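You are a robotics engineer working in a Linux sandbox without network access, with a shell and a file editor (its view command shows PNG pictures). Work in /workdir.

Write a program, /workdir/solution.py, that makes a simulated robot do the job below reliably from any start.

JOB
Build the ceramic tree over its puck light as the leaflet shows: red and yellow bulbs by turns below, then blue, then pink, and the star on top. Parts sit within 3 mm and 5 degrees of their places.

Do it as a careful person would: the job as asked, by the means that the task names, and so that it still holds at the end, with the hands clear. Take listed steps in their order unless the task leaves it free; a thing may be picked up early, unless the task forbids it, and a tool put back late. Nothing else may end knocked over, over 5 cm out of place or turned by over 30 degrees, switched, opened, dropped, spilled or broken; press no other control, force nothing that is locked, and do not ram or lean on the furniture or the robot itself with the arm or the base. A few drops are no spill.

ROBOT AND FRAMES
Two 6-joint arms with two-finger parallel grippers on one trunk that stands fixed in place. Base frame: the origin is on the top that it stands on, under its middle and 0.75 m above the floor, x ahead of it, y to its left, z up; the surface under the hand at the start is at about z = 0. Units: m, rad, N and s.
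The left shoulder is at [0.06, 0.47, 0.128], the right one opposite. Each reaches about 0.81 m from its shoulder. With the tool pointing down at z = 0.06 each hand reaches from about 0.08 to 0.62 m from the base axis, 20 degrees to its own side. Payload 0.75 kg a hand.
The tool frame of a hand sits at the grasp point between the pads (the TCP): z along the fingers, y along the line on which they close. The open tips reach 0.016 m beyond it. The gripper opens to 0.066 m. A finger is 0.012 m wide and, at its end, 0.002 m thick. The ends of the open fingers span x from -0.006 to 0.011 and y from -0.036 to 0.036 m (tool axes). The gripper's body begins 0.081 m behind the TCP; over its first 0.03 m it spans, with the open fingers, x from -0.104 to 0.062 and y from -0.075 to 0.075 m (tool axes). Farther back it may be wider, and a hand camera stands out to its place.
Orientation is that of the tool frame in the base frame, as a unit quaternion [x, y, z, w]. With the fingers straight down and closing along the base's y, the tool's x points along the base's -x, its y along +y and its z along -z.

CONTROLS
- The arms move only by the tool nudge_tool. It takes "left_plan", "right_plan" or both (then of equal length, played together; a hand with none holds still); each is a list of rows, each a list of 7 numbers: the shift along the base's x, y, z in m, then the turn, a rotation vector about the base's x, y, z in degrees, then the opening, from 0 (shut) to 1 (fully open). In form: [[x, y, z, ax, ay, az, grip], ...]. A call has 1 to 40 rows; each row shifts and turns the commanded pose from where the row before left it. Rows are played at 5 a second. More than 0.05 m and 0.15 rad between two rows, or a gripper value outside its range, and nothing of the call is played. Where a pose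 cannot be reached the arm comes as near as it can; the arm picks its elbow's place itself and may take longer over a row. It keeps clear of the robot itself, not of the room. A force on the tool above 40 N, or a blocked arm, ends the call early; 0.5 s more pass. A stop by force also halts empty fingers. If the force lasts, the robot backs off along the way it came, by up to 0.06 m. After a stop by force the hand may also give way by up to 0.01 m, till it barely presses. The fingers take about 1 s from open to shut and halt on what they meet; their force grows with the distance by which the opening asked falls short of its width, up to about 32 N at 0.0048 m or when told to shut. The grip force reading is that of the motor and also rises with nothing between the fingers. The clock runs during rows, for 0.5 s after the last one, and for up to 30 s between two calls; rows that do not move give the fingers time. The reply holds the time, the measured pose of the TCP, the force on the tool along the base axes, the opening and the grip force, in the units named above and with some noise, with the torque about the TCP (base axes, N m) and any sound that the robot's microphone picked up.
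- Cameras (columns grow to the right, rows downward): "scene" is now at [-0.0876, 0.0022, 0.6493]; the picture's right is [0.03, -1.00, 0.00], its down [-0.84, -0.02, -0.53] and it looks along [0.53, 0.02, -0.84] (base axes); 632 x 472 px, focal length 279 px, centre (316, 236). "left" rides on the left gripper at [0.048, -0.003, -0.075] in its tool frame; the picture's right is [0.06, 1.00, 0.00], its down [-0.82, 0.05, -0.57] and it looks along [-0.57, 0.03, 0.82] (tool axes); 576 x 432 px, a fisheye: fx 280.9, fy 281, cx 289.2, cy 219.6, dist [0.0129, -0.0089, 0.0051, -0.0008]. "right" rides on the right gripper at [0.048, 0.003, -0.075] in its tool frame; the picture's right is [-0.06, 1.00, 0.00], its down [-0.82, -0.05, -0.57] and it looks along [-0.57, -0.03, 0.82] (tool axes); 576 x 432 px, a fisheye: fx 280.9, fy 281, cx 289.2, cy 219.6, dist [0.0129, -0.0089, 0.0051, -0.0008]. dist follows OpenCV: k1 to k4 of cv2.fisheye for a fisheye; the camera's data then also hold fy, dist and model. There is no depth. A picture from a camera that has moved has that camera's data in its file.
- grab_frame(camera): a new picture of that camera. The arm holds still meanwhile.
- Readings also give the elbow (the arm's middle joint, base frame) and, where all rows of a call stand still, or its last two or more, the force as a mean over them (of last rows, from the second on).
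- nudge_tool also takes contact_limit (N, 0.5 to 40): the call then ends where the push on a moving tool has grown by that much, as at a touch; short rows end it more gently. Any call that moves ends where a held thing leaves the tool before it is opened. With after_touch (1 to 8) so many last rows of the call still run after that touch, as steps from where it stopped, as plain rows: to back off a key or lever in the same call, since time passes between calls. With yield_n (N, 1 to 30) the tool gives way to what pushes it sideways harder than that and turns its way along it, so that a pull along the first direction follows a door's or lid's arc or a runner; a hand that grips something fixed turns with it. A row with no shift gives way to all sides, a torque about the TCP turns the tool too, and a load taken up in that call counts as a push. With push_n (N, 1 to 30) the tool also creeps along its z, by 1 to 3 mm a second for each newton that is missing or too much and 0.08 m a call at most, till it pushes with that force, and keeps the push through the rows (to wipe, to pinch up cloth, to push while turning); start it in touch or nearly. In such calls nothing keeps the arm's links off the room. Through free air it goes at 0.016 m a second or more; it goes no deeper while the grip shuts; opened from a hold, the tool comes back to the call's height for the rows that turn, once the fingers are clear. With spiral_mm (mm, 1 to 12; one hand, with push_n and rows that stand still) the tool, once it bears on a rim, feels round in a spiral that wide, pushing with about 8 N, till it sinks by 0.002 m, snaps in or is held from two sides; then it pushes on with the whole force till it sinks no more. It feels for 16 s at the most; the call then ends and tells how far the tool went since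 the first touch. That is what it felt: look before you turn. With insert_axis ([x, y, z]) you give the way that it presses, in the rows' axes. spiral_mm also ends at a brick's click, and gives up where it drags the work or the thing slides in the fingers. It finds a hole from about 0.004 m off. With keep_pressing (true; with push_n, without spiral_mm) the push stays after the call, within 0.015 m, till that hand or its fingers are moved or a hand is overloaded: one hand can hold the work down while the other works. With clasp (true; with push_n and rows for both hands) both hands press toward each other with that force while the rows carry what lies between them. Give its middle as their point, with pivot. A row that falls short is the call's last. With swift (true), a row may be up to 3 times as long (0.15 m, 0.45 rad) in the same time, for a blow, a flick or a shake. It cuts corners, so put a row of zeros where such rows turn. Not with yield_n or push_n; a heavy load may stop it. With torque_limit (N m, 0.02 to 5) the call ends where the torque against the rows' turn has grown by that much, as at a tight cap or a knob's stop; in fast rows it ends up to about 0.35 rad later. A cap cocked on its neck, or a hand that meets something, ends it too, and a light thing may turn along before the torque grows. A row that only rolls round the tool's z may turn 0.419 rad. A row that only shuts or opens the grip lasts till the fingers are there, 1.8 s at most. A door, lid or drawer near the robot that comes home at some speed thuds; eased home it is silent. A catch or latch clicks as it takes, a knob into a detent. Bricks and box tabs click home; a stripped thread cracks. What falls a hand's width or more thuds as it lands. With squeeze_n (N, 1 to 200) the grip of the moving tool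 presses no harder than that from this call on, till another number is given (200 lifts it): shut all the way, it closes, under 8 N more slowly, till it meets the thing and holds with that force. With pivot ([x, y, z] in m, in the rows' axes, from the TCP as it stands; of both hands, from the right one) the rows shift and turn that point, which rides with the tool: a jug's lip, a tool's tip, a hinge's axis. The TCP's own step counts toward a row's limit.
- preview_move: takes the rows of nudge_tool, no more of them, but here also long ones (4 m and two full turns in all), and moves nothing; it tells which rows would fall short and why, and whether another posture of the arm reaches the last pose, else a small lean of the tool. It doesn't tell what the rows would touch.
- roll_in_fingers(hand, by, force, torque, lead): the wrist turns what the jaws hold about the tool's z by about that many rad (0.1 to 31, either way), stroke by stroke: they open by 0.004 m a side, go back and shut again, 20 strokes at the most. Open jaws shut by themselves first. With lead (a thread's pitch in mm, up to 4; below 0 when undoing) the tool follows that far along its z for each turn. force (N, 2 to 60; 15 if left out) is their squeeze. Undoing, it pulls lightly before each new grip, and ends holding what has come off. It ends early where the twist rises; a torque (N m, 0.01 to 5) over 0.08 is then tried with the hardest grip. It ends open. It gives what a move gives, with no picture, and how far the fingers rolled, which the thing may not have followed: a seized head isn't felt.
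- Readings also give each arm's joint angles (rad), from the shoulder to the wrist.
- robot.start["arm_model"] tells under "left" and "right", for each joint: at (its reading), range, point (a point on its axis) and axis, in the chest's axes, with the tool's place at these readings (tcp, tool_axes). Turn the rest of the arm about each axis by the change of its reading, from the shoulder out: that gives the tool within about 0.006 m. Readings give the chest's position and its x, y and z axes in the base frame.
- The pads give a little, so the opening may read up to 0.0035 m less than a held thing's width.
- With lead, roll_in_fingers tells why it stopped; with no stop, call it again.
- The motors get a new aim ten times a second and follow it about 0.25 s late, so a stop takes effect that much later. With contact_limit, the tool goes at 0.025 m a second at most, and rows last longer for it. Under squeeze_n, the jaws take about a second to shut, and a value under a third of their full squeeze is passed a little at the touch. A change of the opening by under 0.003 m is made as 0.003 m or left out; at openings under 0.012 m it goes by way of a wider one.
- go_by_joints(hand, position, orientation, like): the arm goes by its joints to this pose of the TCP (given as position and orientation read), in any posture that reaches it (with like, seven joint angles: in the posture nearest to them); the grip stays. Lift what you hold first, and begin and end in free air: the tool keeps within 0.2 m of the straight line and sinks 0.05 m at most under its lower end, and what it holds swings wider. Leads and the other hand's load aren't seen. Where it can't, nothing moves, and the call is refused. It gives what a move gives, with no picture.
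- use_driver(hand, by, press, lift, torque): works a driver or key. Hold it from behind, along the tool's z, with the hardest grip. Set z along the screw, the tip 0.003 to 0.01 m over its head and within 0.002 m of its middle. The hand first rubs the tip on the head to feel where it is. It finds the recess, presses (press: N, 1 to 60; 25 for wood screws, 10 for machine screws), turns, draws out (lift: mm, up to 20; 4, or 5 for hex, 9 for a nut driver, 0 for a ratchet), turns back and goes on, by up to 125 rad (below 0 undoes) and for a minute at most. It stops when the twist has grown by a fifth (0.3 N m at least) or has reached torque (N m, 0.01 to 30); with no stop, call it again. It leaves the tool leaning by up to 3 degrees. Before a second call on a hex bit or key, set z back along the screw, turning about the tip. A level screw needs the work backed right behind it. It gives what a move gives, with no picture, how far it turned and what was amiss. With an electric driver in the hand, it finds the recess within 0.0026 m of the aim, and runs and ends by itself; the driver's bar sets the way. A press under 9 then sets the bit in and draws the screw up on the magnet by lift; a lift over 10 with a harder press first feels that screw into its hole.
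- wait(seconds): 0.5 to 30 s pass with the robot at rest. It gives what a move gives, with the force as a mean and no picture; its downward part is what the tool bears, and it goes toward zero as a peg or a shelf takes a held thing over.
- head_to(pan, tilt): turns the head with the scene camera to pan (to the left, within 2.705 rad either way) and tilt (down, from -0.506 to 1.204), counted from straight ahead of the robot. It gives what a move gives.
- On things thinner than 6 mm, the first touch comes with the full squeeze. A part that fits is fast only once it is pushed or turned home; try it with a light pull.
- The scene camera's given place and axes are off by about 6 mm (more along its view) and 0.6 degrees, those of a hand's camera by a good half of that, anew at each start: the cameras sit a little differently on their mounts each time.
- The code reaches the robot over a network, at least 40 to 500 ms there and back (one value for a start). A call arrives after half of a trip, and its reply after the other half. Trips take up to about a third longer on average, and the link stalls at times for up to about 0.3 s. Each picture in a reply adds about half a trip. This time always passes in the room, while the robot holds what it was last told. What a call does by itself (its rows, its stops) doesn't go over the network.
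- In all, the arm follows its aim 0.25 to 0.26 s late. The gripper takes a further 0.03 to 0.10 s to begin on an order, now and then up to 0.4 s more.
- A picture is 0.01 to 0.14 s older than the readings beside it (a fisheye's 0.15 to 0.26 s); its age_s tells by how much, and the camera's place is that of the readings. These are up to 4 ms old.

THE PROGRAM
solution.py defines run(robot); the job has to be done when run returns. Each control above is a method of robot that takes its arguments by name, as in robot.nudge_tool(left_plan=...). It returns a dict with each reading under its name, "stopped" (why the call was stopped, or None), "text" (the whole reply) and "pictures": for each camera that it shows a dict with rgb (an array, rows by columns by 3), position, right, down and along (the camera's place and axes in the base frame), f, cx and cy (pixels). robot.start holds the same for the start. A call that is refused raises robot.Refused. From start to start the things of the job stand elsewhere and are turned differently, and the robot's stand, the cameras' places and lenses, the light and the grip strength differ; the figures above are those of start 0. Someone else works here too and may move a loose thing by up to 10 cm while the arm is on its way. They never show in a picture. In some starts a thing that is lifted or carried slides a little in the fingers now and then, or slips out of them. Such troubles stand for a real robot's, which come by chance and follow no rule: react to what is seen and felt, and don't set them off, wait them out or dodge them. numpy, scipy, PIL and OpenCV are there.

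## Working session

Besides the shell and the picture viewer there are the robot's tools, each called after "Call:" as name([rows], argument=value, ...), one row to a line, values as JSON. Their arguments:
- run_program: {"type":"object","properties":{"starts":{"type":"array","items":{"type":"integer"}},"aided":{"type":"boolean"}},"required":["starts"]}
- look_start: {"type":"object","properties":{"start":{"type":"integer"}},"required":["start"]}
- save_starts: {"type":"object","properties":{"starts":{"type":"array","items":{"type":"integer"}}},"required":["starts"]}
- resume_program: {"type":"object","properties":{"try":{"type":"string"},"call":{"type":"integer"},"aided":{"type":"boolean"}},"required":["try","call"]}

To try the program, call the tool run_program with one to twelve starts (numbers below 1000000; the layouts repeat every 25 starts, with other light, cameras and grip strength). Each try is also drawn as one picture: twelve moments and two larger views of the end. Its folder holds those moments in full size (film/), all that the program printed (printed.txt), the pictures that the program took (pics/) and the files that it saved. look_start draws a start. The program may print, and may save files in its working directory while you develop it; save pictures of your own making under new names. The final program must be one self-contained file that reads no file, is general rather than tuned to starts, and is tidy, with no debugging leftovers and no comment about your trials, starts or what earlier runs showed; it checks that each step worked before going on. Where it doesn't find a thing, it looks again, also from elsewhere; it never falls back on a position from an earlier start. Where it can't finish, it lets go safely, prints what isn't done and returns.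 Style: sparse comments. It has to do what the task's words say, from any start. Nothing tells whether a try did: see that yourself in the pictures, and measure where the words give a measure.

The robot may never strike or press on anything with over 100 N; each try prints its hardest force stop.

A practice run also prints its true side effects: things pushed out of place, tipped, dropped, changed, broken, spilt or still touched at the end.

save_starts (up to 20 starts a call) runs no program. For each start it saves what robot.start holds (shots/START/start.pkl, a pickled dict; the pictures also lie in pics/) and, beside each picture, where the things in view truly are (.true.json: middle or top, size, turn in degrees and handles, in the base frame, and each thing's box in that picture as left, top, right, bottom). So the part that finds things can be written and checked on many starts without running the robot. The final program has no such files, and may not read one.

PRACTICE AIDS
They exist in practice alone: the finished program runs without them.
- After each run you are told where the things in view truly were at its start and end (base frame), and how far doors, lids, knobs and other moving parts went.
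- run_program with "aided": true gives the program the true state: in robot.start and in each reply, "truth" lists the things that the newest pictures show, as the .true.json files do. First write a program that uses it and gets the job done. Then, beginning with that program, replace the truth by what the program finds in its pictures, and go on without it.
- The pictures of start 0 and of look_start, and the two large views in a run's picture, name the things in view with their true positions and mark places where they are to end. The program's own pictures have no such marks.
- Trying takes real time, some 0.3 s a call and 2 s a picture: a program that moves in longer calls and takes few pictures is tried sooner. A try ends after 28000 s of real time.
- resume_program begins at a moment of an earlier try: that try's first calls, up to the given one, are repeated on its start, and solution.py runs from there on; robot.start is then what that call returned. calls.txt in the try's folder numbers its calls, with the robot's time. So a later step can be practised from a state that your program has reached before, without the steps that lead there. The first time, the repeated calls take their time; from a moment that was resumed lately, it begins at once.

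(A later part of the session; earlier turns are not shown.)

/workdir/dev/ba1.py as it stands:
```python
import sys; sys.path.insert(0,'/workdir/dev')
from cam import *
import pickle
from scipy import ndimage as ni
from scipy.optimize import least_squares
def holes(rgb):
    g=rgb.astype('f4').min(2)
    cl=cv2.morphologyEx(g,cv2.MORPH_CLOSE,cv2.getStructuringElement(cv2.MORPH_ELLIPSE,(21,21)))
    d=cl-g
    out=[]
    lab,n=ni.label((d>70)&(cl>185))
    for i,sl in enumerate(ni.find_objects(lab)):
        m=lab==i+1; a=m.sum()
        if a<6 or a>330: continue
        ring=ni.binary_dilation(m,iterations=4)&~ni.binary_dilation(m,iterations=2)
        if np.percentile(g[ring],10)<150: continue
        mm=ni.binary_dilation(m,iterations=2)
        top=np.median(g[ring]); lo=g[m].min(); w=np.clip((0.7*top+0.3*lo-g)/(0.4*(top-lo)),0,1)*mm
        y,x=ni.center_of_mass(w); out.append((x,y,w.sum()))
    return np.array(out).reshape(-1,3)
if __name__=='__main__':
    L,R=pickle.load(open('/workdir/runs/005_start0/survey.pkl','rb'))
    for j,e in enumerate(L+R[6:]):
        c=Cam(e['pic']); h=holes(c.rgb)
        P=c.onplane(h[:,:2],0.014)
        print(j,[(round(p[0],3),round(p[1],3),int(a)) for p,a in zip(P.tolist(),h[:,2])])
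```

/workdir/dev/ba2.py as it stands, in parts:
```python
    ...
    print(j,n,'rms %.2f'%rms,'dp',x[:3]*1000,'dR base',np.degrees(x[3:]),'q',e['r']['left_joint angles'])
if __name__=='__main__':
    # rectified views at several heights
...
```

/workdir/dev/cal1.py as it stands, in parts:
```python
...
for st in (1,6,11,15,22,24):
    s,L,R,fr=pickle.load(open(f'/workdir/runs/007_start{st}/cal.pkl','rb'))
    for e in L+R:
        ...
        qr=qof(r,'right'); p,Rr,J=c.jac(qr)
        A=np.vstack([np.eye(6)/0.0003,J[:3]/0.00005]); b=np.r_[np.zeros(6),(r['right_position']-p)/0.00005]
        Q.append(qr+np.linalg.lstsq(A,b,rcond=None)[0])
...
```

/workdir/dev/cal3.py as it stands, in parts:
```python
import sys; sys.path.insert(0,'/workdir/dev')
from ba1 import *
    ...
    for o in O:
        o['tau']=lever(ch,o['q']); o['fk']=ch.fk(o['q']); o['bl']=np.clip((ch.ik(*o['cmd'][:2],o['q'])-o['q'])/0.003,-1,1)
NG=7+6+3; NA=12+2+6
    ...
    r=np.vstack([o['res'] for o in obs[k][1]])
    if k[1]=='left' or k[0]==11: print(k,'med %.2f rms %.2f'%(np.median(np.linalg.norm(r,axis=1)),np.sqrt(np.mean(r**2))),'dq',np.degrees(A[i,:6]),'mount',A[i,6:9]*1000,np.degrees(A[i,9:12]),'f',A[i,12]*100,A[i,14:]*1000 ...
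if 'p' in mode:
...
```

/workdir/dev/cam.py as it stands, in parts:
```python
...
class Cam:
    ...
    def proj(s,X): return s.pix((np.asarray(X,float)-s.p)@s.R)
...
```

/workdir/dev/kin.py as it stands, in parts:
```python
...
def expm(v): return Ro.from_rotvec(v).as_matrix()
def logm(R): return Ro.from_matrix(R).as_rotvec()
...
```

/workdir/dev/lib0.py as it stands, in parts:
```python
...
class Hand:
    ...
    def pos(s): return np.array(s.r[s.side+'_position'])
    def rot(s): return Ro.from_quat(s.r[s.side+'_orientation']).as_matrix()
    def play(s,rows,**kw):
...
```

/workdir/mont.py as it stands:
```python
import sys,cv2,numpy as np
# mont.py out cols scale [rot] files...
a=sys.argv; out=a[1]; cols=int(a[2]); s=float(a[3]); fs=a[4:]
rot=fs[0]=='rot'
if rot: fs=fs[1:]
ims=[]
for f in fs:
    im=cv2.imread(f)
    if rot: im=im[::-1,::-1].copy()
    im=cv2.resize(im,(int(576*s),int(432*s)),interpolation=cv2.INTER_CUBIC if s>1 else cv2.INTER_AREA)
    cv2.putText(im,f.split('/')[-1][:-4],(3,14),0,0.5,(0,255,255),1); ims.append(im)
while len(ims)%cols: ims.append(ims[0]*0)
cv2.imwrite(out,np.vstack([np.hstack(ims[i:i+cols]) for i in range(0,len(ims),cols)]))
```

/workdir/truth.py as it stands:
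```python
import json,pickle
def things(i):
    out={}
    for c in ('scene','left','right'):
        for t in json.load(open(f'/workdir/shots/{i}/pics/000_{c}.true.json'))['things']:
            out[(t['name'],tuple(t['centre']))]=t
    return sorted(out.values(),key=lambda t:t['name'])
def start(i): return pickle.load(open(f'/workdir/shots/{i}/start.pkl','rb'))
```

Call:
run_program(starts=[0])

```text
start 0: the program ran to its end; ended at 56 s after 43 calls; force stops 0; side effects: none; picture: runs/008_start0/film.png
truly, at the start (base frame, m): puck light middle [0.191, -0.08, 0.018], turned 66.0 degrees; large tree tier middle [0.265, 0.294, 0.038], turned -111.0 degrees; red peg bulb middle [0.155, -0.265, 0.019], turned -27.0 degrees; yellow peg bulb middle [0.265, -0.369, 0.026], turned -90.0 degrees; red peg bulb middle [0.223, -0.201, 0.026], turned -90.0 degrees; yellow peg bulb middle [0.425, -0.279, 0.019], turned 86.0 degrees; red peg bulb middle [0.265, -0.243, 0.026], turned -90.0 degrees; yellow peg bulb middle [0.267, -0.148, 0.019], turned 176.0 degrees; medium tree tier middle [0.42, 0.092, 0.034], turned -82.0 degrees; blue peg bulb middle [0.223, -0.243, 0.026], turned -90.0 degrees; blue peg bulb middle [0.265, -0.327, 0.026], turned -90.0 degrees; blue peg bulb middle [0.487, -0.291, 0.019], turned -43.0 degrees; blue peg bulb middle [0.265, -0.201, 0.026], turned -90.0 degrees; blue peg bulb middle [0.313, -0.458, 0.019], turned 1.0 degrees; small tree tier middle [0.457, -0.14, 0.034], turned 8.0 degrees; pink peg bulb middle [0.402, -0.234, 0.019], turned 164.0 degrees
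truly, at the end (base frame, m): puck light middle [0.191, -0.08, 0.018], turned 66.0 degrees; large tree tier middle [0.265, 0.294, 0.038], turned -111.0 degrees; red peg bulb middle [0.155, -0.265, 0.019], turned -27.0 degrees; yellow peg bulb middle [0.265, -0.369, 0.026], turned -90.0 degrees; red peg bulb middle [0.223, -0.201, 0.026], turned -90.0 degrees; yellow peg bulb middle [0.425, -0.279, 0.019], turned 86.0 degrees; red peg bulb middle [0.265, -0.243, 0.026], turned -90.0 degrees; yellow peg bulb middle [0.267, -0.148, 0.019], turned 176.0 degrees; medium tree tier middle [0.42, 0.092, 0.034], turned -82.0 degrees; blue peg bulb middle [0.223, -0.243, 0.026], turned -90.0 degrees; blue peg bulb middle [0.265, -0.327, 0.026], turned -90.0 degrees; blue peg bulb middle [0.487, -0.291, 0.019], turned -43.0 degrees; blue peg bulb middle [0.265, -0.201, 0.026], turned -90.0 degrees; blue peg bulb middle [0.313, -0.458, 0.019], turned 1.0 degrees; small tree tier middle [0.457, -0.14, 0.034], turned 8.0 degrees; pink peg bulb middle [0.402, -0.234, 0.019], turned 164.0 degrees
right hand would fall short: row 1, 2 (row 1: joint 5 at its end (1 is at the shoulder); short by 0.321 m and 1.204 rad; no clear posture reaches the last pose from here)
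[0.048, -0.092, 0.022] 0 0 right hand would fall short: row 1, 2 (row 1: joint 5 at its end (1 is at the shoulder); short by 0.316 m and 0.332 rad; no clear posture reaches the last pose from here)
[0.048, -0.092, 0.022] -60 0 right hand would fall short: row 1, 2 (row 1: joint 5 at its end (1 is at the shoulder); short by 0.306 m and 1.309 rad; no clear posture reaches the last pose from here; it does with the tool turned by [0.471, 0.244, -0.052] rad 
[0.048, -0.092, 0.022] 120 20 right hand would fall short: row 1, 2 (row 1: joint 5 at its end (1 is at the shoulder); short by 0.316 m and 1.71 rad; no clear posture reaches the last pose from here)
[0.084, -0.027, 0.035] 90 0 right hand would fall short: row 1, 2 (row 1: joint 5 at its end (1 is at the shoulder); short by 0.345 m and 1.204 rad; no clear posture reaches the last pose from here)
[0.084, -0.027, 0.035] 0 0 right hand would fall short: row 1, 2 (row 1: joint 5 at its end (1 is at the shoulder); short by 0.344 m and 0.349 rad; no clear posture reaches the last pose from here)
[0.084, -0.027, 0.035] 70 0 right hand would fall short: row 1, 2 (row 1: joint 5 at its end (1 is at the shoulder); short by 0.346 m and 0.873 rad; no clear posture reaches the last pose from here)
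[0.084, -0.027, 0.035] 160 0 right hand would fall short: row 1, 2 (row 1: joint 5 at its end (1 is at the shoulder); short by 0.346 m and 2.426 rad; no clear posture reaches the last pose from here)
[0.084, -0.027, 0.035] 160 15 right hand would fall short: row 1, 2 (row 1: joint 5 at its end (1 is at the shoulder); short by 0.345 m and 2.426 rad; no clear posture reaches the last pose from here)
[0.3, -0.3, -0.02] 0 0 every row is in reach
[0.3, -0.3, 0.017] 40 55 every row is in reach
[0.3, -0.3, 0.04] 40 -35 right hand would fall short: row 1, 2 (row 1: joint 5 at its end (1 is at the shoulder); short by 0.001 m and 0.681 rad; no clear posture reaches the last pose from here)
[0.3, -0.05, 0.3] 60 0 right hand would fall short: row 1, 2 (row 1: joint 5 at its end (1 is at the shoulder); short by 0.25 m and 0.698 rad; no clear posture reaches the last pose from here)
[0.3, -0.05, 0.4] 60 0 right hand would fall short: row 1, 2 (row 1: joint 5 at its end (1 is at the shoulder); short by 0.25 m and 0.698 rad; no clear posture reaches the last pose from here)
```

```bash
cd /workdir; P=runs/008_start0/pics; python3 mont.py v/a.png 3 1.1 rot $(ls $P/*.png | grep -v 000_) $P/000_left.png
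```

```text
(no output)
```

View /workdir/v/a.png

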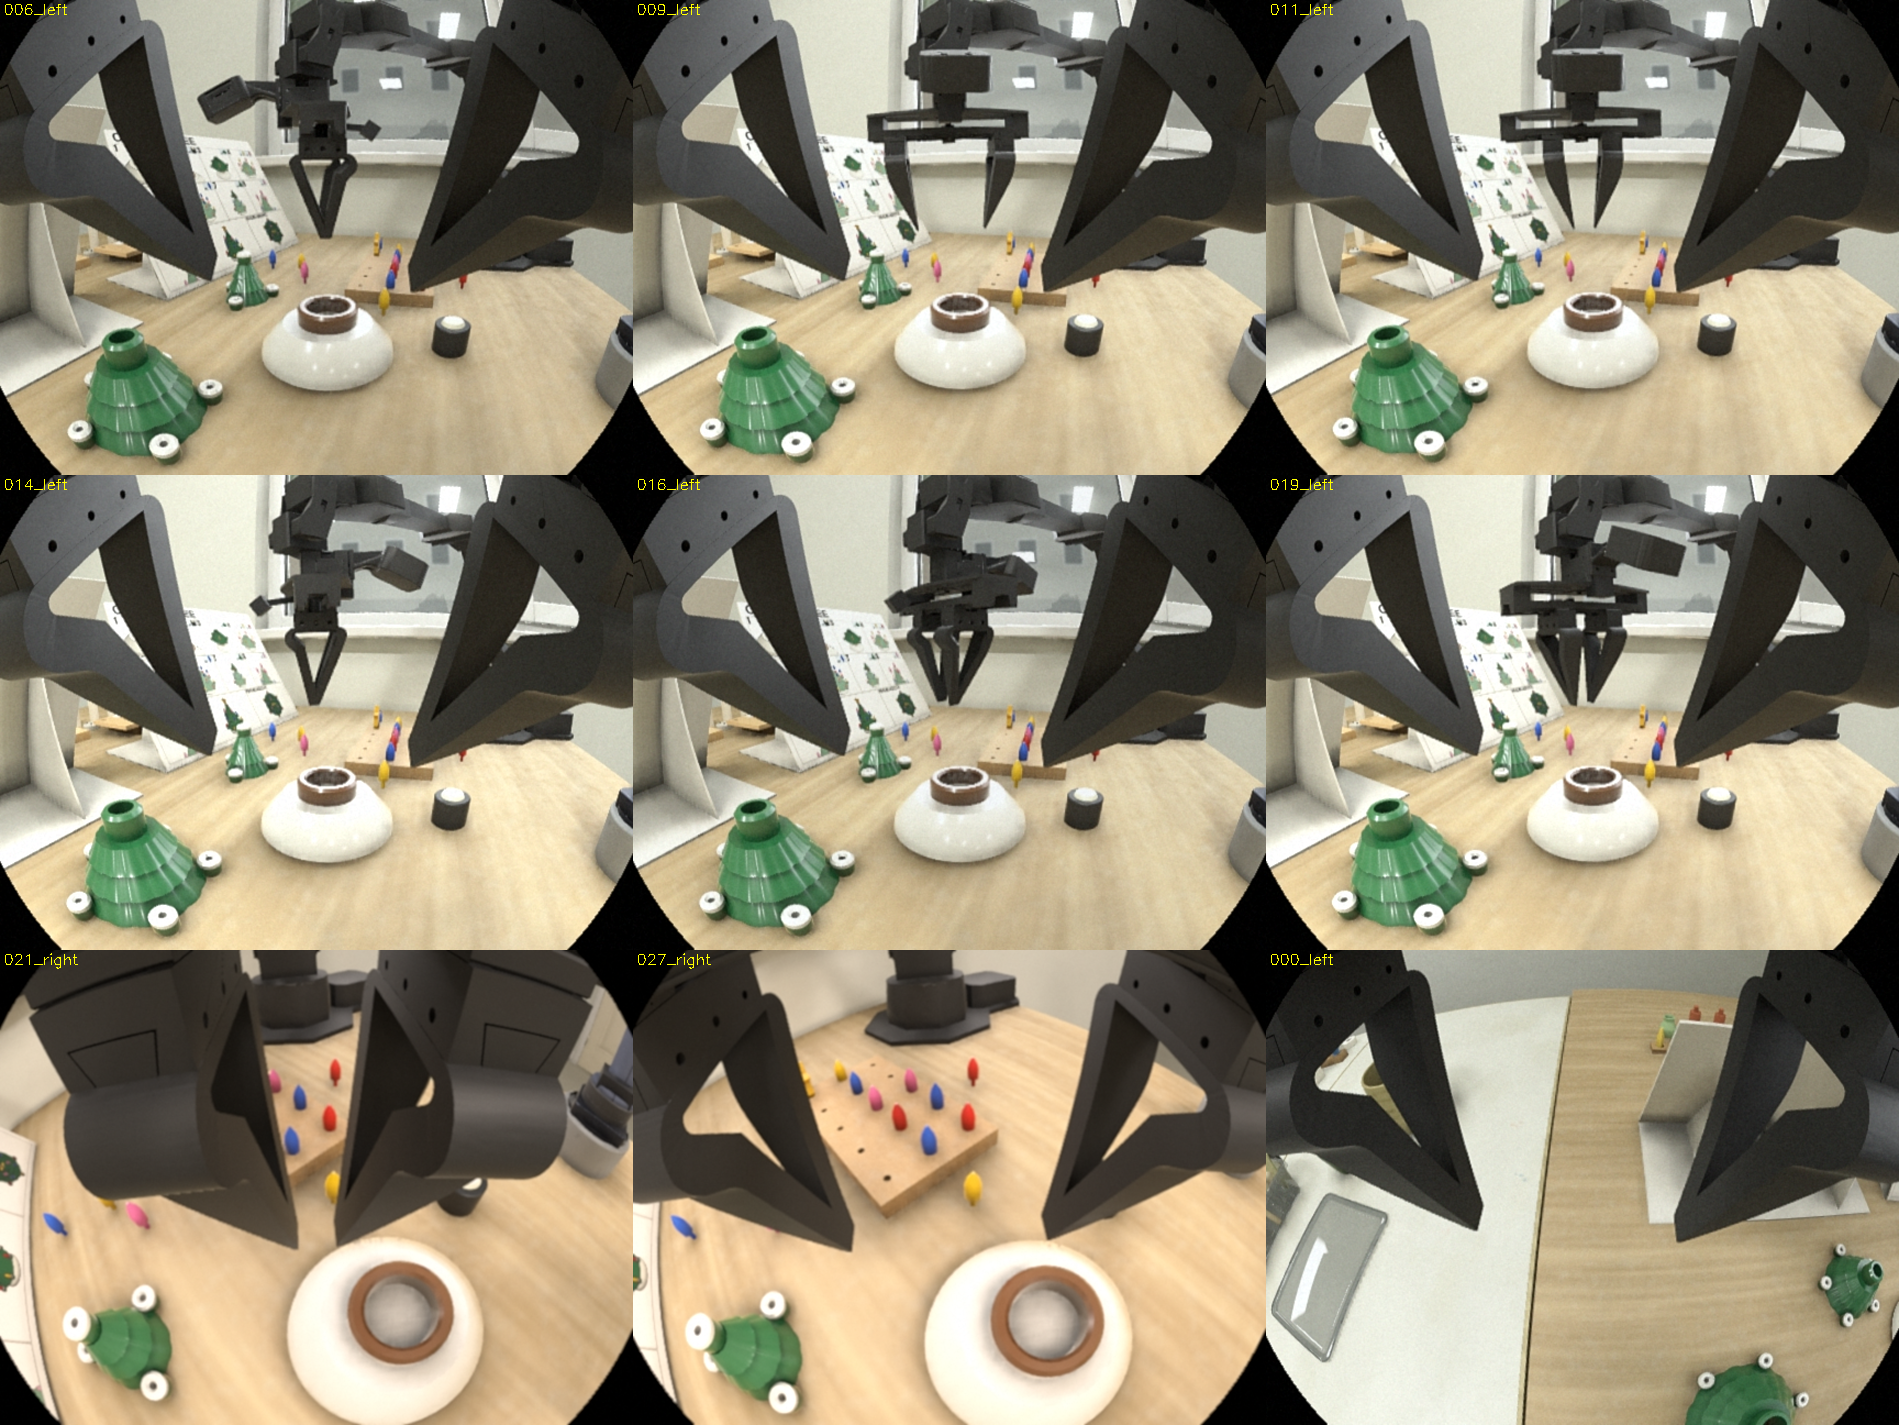

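```bash
cd /workdir
python3 - <<'E'
import cv2,numpy as np,glob
fs=['runs/008_start0/pics/027_right.png']+sorted(glob.glob('runs/007_start6/pics/*right.png'))[-3:]
print(fs)
a=[cv2.resize(cv2.imread(f)[120:280,170:430],None,fx=3.5,fy=3.5,interpolation=cv2.INTER_CUBIC) for f in fs]
im=np.vstack([np.hstack(a[:2]),np.hstack(a[2:])])
cv2.imwrite('v/a.png',(255*(im/255.)**0.7).astype('u1'))
E
```

```text
['runs/008_start0/pics/027_right.png', 'runs/007_start6/pics/119_right.png', 'runs/007_start6/pics/121_right.png', 'runs/007_start6/pics/124_right.png']
```

View /workdir/v/a.png

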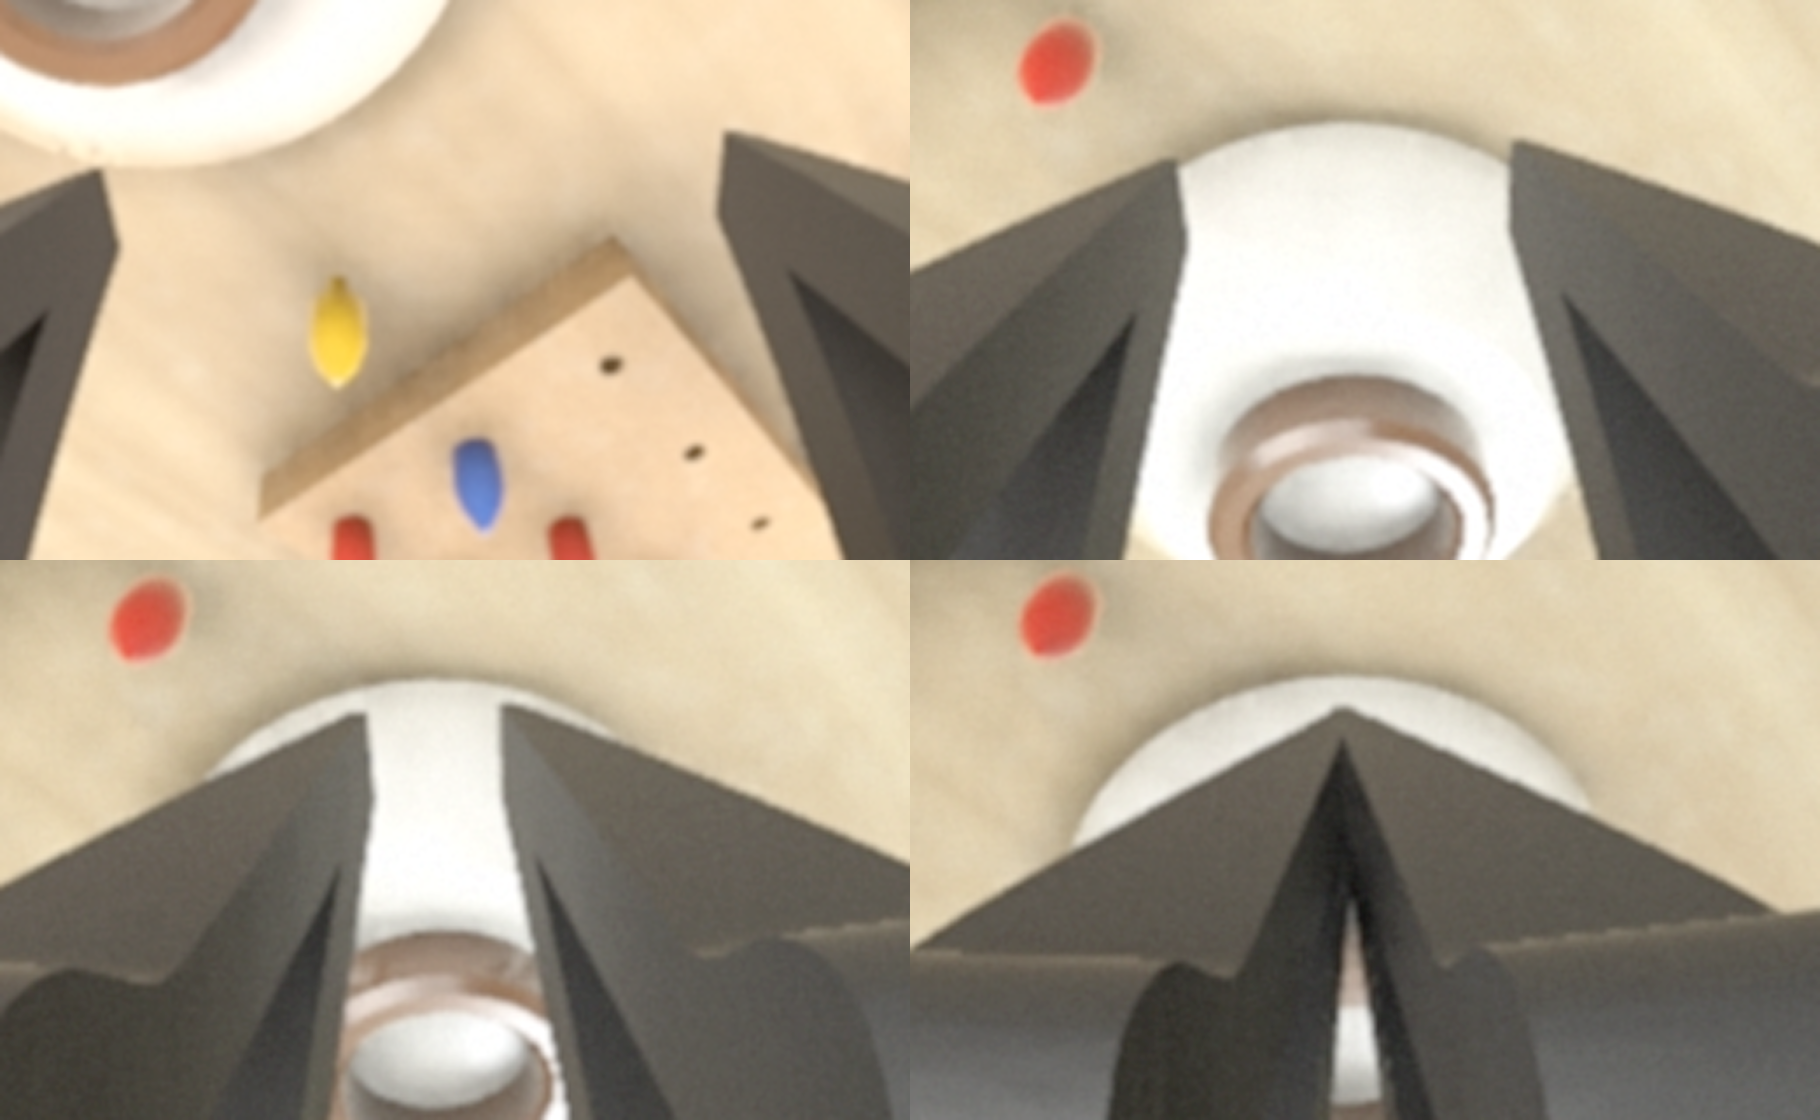

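```bash
cd /workdir; cat > dev/fing.py <<'E'
import sys; sys.path.insert(0,'/workdir/dev'); sys.path.insert(0,'/workdir')
from cam import *
from kin import *
from truth import *
np.set_printoptions(precision=2,suppress=True,linewidth=200)
def sample(img,uv):
    sh=uv.shape[:-1]; m=uv.reshape(-1,1,2).astype('f4')
    from scipy import ndimage as ni
    return ni.map_coordinates(img,[uv[...,1].ravel(),uv[...,0].ravel()],order=1,mode='nearest').reshape(sh)
def edge(img,uv,n,r):
    t=np.arange(-r-1,r+1.01,0.5); v=sample(img,uv[:,None]+n[:,None]*t[:,None])
    g=v[:,4:]-v[:,:-4]; t=t[2:-2]; k=np.clip(g.argmax(1),2,len(t)-3); i=np.arange(len(k))
    w=np.clip(np.stack([g[i,k+j] for j in range(-2,3)],1)-0.3*g[i,k][:,None],0,None)+1e-9
    return t[k]+0.5*(w@np.arange(-2,3))/w.sum(1),g[i,k]
def contour(P,w):
    # P: U0,U1,A,B,L1 for +y finger, y measured from half the opening
    out=[];tan=[]
    for s in (1,-1):
        Q=(P+[0,w/2,0])*[1,s,1]
        for a,b,ts in ((Q[1],Q[0],np.linspace(0.05,0.85,14)),(Q[2],Q[3],np.linspace(0.2,0.8,6)),(Q[3],Q[4],np.linspace(0.08,1,14))):
            out.append(a+(b-a)*ts[:,None]); tan.append(np.tile((b-a)*s,(len(ts),1)))
    return np.vstack(out),np.vstack(tan)
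def toolcam(pic,r,side):
    c=Cam(pic); p=np.array(r[side+'_position']); R=Ro.from_quat(r[side+'_orientation']).as_matrix()
    return R.T@(c.p-p),R.T@c.R
if __name__=='__main__':
    items=[]
    for i in range(30):
        s=start(i)
        for side in ('left','right'): items.append(((i,side),s['pictures'][side],s[side+'_gripper_width'],toolcam(s['pictures'][side],s,side)))
    NOM={}
    for side in ('left','right'):
        T=[t[3] for t in items if t[0][1]==side]; NOM[side]=(np.mean([t[0] for t in T],0),Ro.from_matrix([t[1] for t in T]).mean().as_matrix())
        print(side,NOM[side][0]*1000,np.std([t[0] for t in T],0)*1000,np.degrees(logm(NOM[side][1])).tolist(),np.degrees(np.std([logm(NOM[side][1].T@t[1]) for t in T],0)))
    print([(round(t[1]['f']),round(t[1]['cx']),round(t[1]['cy'])) for t in items[:10]])
    for st in (1,6,11,15,22,24):
        s,L,R,fr=pickle.load(open(f'/workdir/runs/007_start{st}/cal.pkl','rb'))
        for e in R[-3:-1]+R[:2]: items.append(((st,'right'),e['pic'],e['r']['right_gripper_width'],None))
        for e in L[:4]: items.append(((st,'left'),e['pic'],e['r']['left_gripper_width'],None))
    keys=sorted({t[0] for t in items})
    P=np.array([[0.0055,0.001,0.016],[0.0155,0.013,-0.018],[0.0055,0,0.016],[-0.0045,0,0.016],[-0.014,0.002,-0.014]])
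    def cam(t,m):
        c=Cam(t[1]); p,R=NOM[t[0][1]]; c.p=p+m[:3]; c.R=R@expm(m[3:]); return c
    def pn(c,P,w):
        X,T=contour(P,w); uv=c.proj(X); d=c.proj(X+T*1e-3)-uv; d/=np.linalg.norm(d,axis=1,keepdims=True)
        return uv,np.c_[d[:,1],-d[:,0]]*-1
    M={k:np.zeros(6) for k in keys}; G=[np.sqrt(t[1]['rgb'].astype('f4').mean(2))*16 for t in items]; G=[t[1]['rgb'].astype('f4').mean(2) for t in items]
    c=cam(items[0],M[items[0][0]]); uv,n=pn(c,P,0.066); print(uv[[0,13,14,19,33]],n[[0,14,33]])
    for t,g in list(zip(items,G))[:60]:
        best=None; g=np.minimum(g,130)
        for dz in np.arange(-0.012,0.0121,0.002):
            c=cam(t,np.r_[np.array([-0.48,0,0.88])*dz,0,0,0]); uv,n=pn(c,P,t[2]); S=np.mgrid[-36:37:3,-36:37:3].reshape(2,-1).T
            sc=(sample(g,(uv+3*n)[None]+S[:,None])-sample(g,(uv-3*n)[None]+S[:,None])).mean(1)
            if best is None or sc.max()>best[0]: best=(sc.max(),dz,S[sc.argmax()])
        c=cam(t,np.zeros(6)); M[t[0]][:3]=np.array([-0.48,0,0.88])*best[1]-c.R[:,:2]@best[2]/c.f*(0.1-best[1])
    known={(1,'left'):(-4.35,0.37),(6,'left'):(2.8,1.8),(11,'left'):(2.1,1.6),(15,'left'):(4.7,0.17),(22,'left'):(3.6,-0.6),(24,'left'):(0.6,0.9)}
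    for it,rng in enumerate([8,6,4,3,3,3]):
        nP=15; H=np.zeros((nP+6*len(keys),)*2); b=np.zeros(len(H)); rr=[]
        for t,g in zip(items,G):
            m=M[t[0]]; uv,n=pn(cam(t,m),P,t[2]); d,s=edge(g,uv,n,rng); J=np.zeros((len(uv),len(H))); k=nP+6*keys.index(t[0])
            for j in range(nP): J[:,j]=np.sum((pn(cam(t,m),P+np.eye(nP)[j].reshape(5,3)*1e-6,t[2])[0]-uv)*n,1)/1e-6
            for j in range(6): J[:,k+j]=np.sum((pn(cam(t,m+np.eye(6)[j]*1e-6),P,t[2])[0]-uv)*n,1)/1e-6
            w=(s>25)/(1+(d/(rng/5))**2)/0.5**2; H+=J.T@(J*w[:,None]); b+=J.T@(w*d); rr.append(np.median(np.abs(d)))
        for i,k in enumerate(keys):
            sg=np.r_[[0.004]*3,[0.004]*3]; mu=np.zeros(6)
            if k in known: sg[:2]=0.0004; mu[:2]=np.array(known[k])/1000
            sl=np.arange(nP+6*i,nP+6*i+6); H[sl,sl]+=1/sg**2; b[sl]+=(mu-M[k])/sg**2
        sg=np.full((5,3),0.01); sg[:,2]=1e-6; H[np.arange(nP),np.arange(nP)]+=1/sg.ravel()**2
        x=np.linalg.solve(H,b); P+=x[:nP].reshape(5,3)
        for i,k in enumerate(keys): M[k]+=x[nP+6*i:nP+6*i+6]
        print(it,np.percentile(rr,[50,90,100]))
    print(P*1000); A=np.array(list(M.values())); print('mean',A.mean(0)*1000,'sd',A.std(0)*1000)
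    for k in list(known)+[(11,'right')]: print(k,M[k]*1000)
E
python3 dev/fing.py
```

```text
left [ 47.92  -2.87 -74.07] [0.22 0.18 0.17] [-28.06668665910055, -26.444427465897, 83.61734125550403] [0.07 0.06 0.06]
right [ 47.89   2.86 -73.5 ] [0.54 0.5  0.2 ] [-26.883073347036845, -28.51819656671372, 90.23864754228374] [0.07 0.06 0.06]
[(281, 289, 220), (281, 289, 220), (281, 289, 220), (281, 289, 220), (281, 289, 220), (281, 289, 220), (281, 289, 220), (281, 289, 220), (281, 289, 220), (281, 289, 220)]
[[457.72 205.2 ]
 [391.58 181.3 ]
 [378.4  182.64]
 [375.03 196.48]
 [394.14 274.72]] [[ 0.36 -0.93]
 [-0.97 -0.23]
 [-0.97  0.24]]Traceback (most recent call last):
  File "/workdir/dev/fing.py", line 55, in <module>
    c=cam(t,np.zeros(6)); M[t[0]][:3]=np.array([-0.48,0,0.88])*best[1]-c.R[:,:2]@best[2]/c.f*(0.1-best[1])
                                                                       ~~~~~~~~~~~~~~~~~^~~~
ValueError: operands could not be broadcast together with shapes (3,) (2,) 
```

```bash
cd /workdir; sed -i 's|c.R\[:,:2\]@best\[2\]/c.f\*|c.R[:,:2]@(best[2]/c.f)*|' dev/fing.py; python3 - <<'E'
import sys; sys.path.insert(0,'/workdir/dev')
from fing import *
for i in range(8):
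    s=start(i); print(i,[toolcam(s['pictures'][side],s,side)[0]*1000 for side in ('left','right')])
D=pickle.load(open('/workdir/dev/cal_small.pkl','rb'))
s,L,R,_=D[6]
for e in R[:4]+R[-5:]: print(toolcam(e['pic'],e['r'],'right')[0]*1000,e['r']['right_gripper_width'],e['pic']['age_s'])
E
python3 dev/fing.py | tail -22
```

```text
0 [array([ 47.8 ,  -2.96, -74.03]), array([ 47.18,   2.3 , -73.43])]
1 [array([ 47.94,  -2.9 , -74.25]), array([ 48.04,   2.3 , -73.42])]
2 [array([ 48.14,  -3.05, -74.26]), array([ 47.38,   3.15, -73.64])]
3 [array([ 48.24,  -2.9 , -74.32]), array([ 48.59,   2.6 , -73.72])]
4 [array([ 48.39,  -3.01, -73.86]), array([ 47.78,   2.11, -73.24])]
5 [array([ 47.49,  -2.71, -73.76]), array([ 48.39,   3.36, -73.64])]
6 [array([ 48.09,  -3.  , -74.23]), array([ 47.34,   3.45, -73.74])]
7 [array([ 47.84,  -2.61, -74.05]), array([ 47.34,   2.86, -73.44])]
[ 47.48   2.43 -73.51] 0.0659 0.207
[ 48.04   2.32 -73.81] 0.0659 0.199
[ 48.29   2.51 -73.44] 0.0659 0.195
[ 48.09   2.24 -73.48] 0.0659 0.209
[ 47.79   2.99 -73.67] 0.0659 0.192
[ 47.67   3.45 -73.48] 0.0659 0.195
[ 47.87   2.58 -73.66] 0.033 0.183
[ 47.71   2.65 -73.46] 0.0131 0.191
[ 47.43   2.72 -73.66] 0.0 0.186
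 [394.14 274.72]] [[ 0.36 -0.93]
 [-0.97 -0.23]
 [-0.97  0.24]]
0 [1.37 1.65 2.13]
1 [0.16 0.35 0.61]
2 [0.06 0.1  0.24]
3 [0.05 0.1  0.2 ]
4 [0.05 0.09 0.18]
5 [0.05 0.1  0.18]
[[  8.49   1.71  16.  ]
 [ 15.18  16.74 -18.  ]
 [  5.44  -0.01  16.  ]
 [ -1.38  -0.04  16.  ]
 [-12.28   2.98 -14.  ]]
mean [-0.23 -0.23 -0.36 -0.1   0.55 -0.17] sd [2.64 1.92 3.57 1.98 2.86 3.29]
(1, 'left') [-4.42 -0.15  6.29 -1.24 -0.18  6.84]
(6, 'left') [ 1.76  1.53 -3.62 -3.87  0.29 -5.46]
(11, 'left') [ 2.93  1.41 -6.95 -0.01  5.42 -1.51]
(15, 'left') [ 4.95 -0.18  2.28  2.7   3.27 -3.39]
(22, 'left') [ 4.42 -0.94 -6.67 -4.16  9.04 -2.53]
(24, 'left') [ 0.04  0.31  0.64  0.04  1.74 -0.38]
(11, 'right') [ 0.97 -3.3  -3.89 -3.8  -1.77 -5.41]
```

```bash
cd /workdir
python3 - <<'E'
s=open('/workdir/dev/cal3.py').read()
s=s.replace("        o['tau']=","""        if 't' in mode:
            NOM={'left':([47.92,-2.87,-74.07],[-28.06668665910055, -26.444427465897, 83.61734125550403]),'right':([47.89,2.86,-73.5],[-26.883073347036845, -28.51819656671372, 90.23864754228374])}[k[1]]
            Rt=o['R']@expm(np.radians(NOM[1])).T
            o['p']=np.array(o['r'][k[1]+'_position'])+Rt@np.array(NOM[0])/1000
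        o['tau']=""")
s=s.replace("if k[1]=='left' or k[0]==11: print(k,'med %.2f rms %.2f'%(np.median(np.linalg.norm(r,axis=1)),np.sqrt(np.mean(r**2))),'dq',np.degrees(A[i,:6]),'mount',A[i,6:9]*1000,np.degrees(A[i,9:12]),'f',A[i,12]*100,A[i,14:]*1000 if 'v' in mode else '')","if k[1]=='left' or k[0]==11: print(k,'med %.2f'%(np.median(np.linalg.norm(r,axis=1))),'dq',np.degrees(A[i,:6]),'mount',A[i,6:9]*1000,A[i,9:12]*1000,'f %.2f'%(A[i,12]*100))")
open('/workdir/dev/cal3.py','w').write(s)
E
for m in t tsf; do echo == $m; timeout 500 python3 dev/cal3.py $m; done
```

```text
== t
geom [79.61 56.66 36.8  13.19 13.35 11.73 64.99] sag mrad/Nm [ 0. -0. -0.  0. -0.  0.]
(1, 'left') med 0.29 dq [-0.51 -0.38  0.45  1.4  -0.52  0.13] mount [-4.33  0.34  6.15] [-2.04  0.26 -2.26] f 0.00
(6, 'left') med 0.45 dq [-0.76 -0.43  0.25  3.03 -1.68 -0.23] mount [ 2.77  1.77 -2.34] [-9.17 -4.73  0.38] f -0.00
(11, 'left') med 0.40 dq [-0.21  0.33 -0.34 -1.81  1.18 -1.18] mount [ 2.48  1.87 -6.86] [0.45 1.06 1.53] f -0.00
(11, 'right') med 0.52 dq [ 0.2  -1.11  1.42 -1.03 -0.57  0.05] mount [ 2.68 -2.61 -3.7 ] [-10.98  -7.4   -1.28] f 0.00
(15, 'left') med 0.36 dq [ 1.12  0.13  0.17 -3.69 -1.2  -0.67] mount [4.55 0.16 2.05] [ 3.32  0.08 -1.22] f 0.00
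(22, 'left') med 0.59 dq [-1.95  0.14 -0.17  1.43  2.32  0.15] mount [ 3.22 -0.84 -7.26] [-0.54  6.33  3.45] f 0.00
(24, 'left') med 0.46 dq [ 1.44 -0.44  0.81 -2.83 -3.02  1.02] mount [0.63 0.96 0.44] [-3.59 -3.11 -0.91] f -0.00
== tsf
geom [79.6  56.66 36.8  15.11 15.15 13.49 66.82] sag mrad/Nm [ -0.    -0.2    1.12 -14.59 -12.63  -0.68]
(1, 'left') med 0.29 dq [-0.5  -0.21  0.21  1.4  -0.56  0.11] mount [-4.5   0.34  4.32] [-2.99  0.35 -2.18] f -0.28
(6, 'left') med 0.49 dq [-0.76 -0.23 -0.03  3.04 -1.68 -0.23] mount [ 3.09  1.68 -5.74] [-8.02 -4.29  0.25] f 0.42
(11, 'left') med 0.37 dq [-0.23  0.49 -0.57 -1.8   1.16 -1.16] mount [ 2.51  1.83 -9.37] [0.67 1.14 1.73] f 0.07
(11, 'right') med 0.53 dq [ 0.25 -1.    1.21 -1.12 -0.6   0.05] mount [ 1.86 -2.94 -4.39] [-11.62  -6.28  -0.53] f -0.75
(15, 'left') med 0.34 dq [ 1.1   0.33 -0.12 -3.69 -1.2  -0.66] mount [ 4.75  0.12 -0.81] [ 3.6   0.19 -1.16] f 0.22
(22, 'left') med 0.59 dq [-1.95  0.31 -0.4   1.44  2.28  0.12] mount [ 2.87 -0.69 -8.53] [-2.38  6.    3.02] f -0.54
(24, 'left') med 0.48 dq [ 1.42 -0.25  0.54 -2.81 -3.04  0.95] mount [ 0.62  0.89 -1.93] [-3.86 -2.45 -1.43] f -0.05
```

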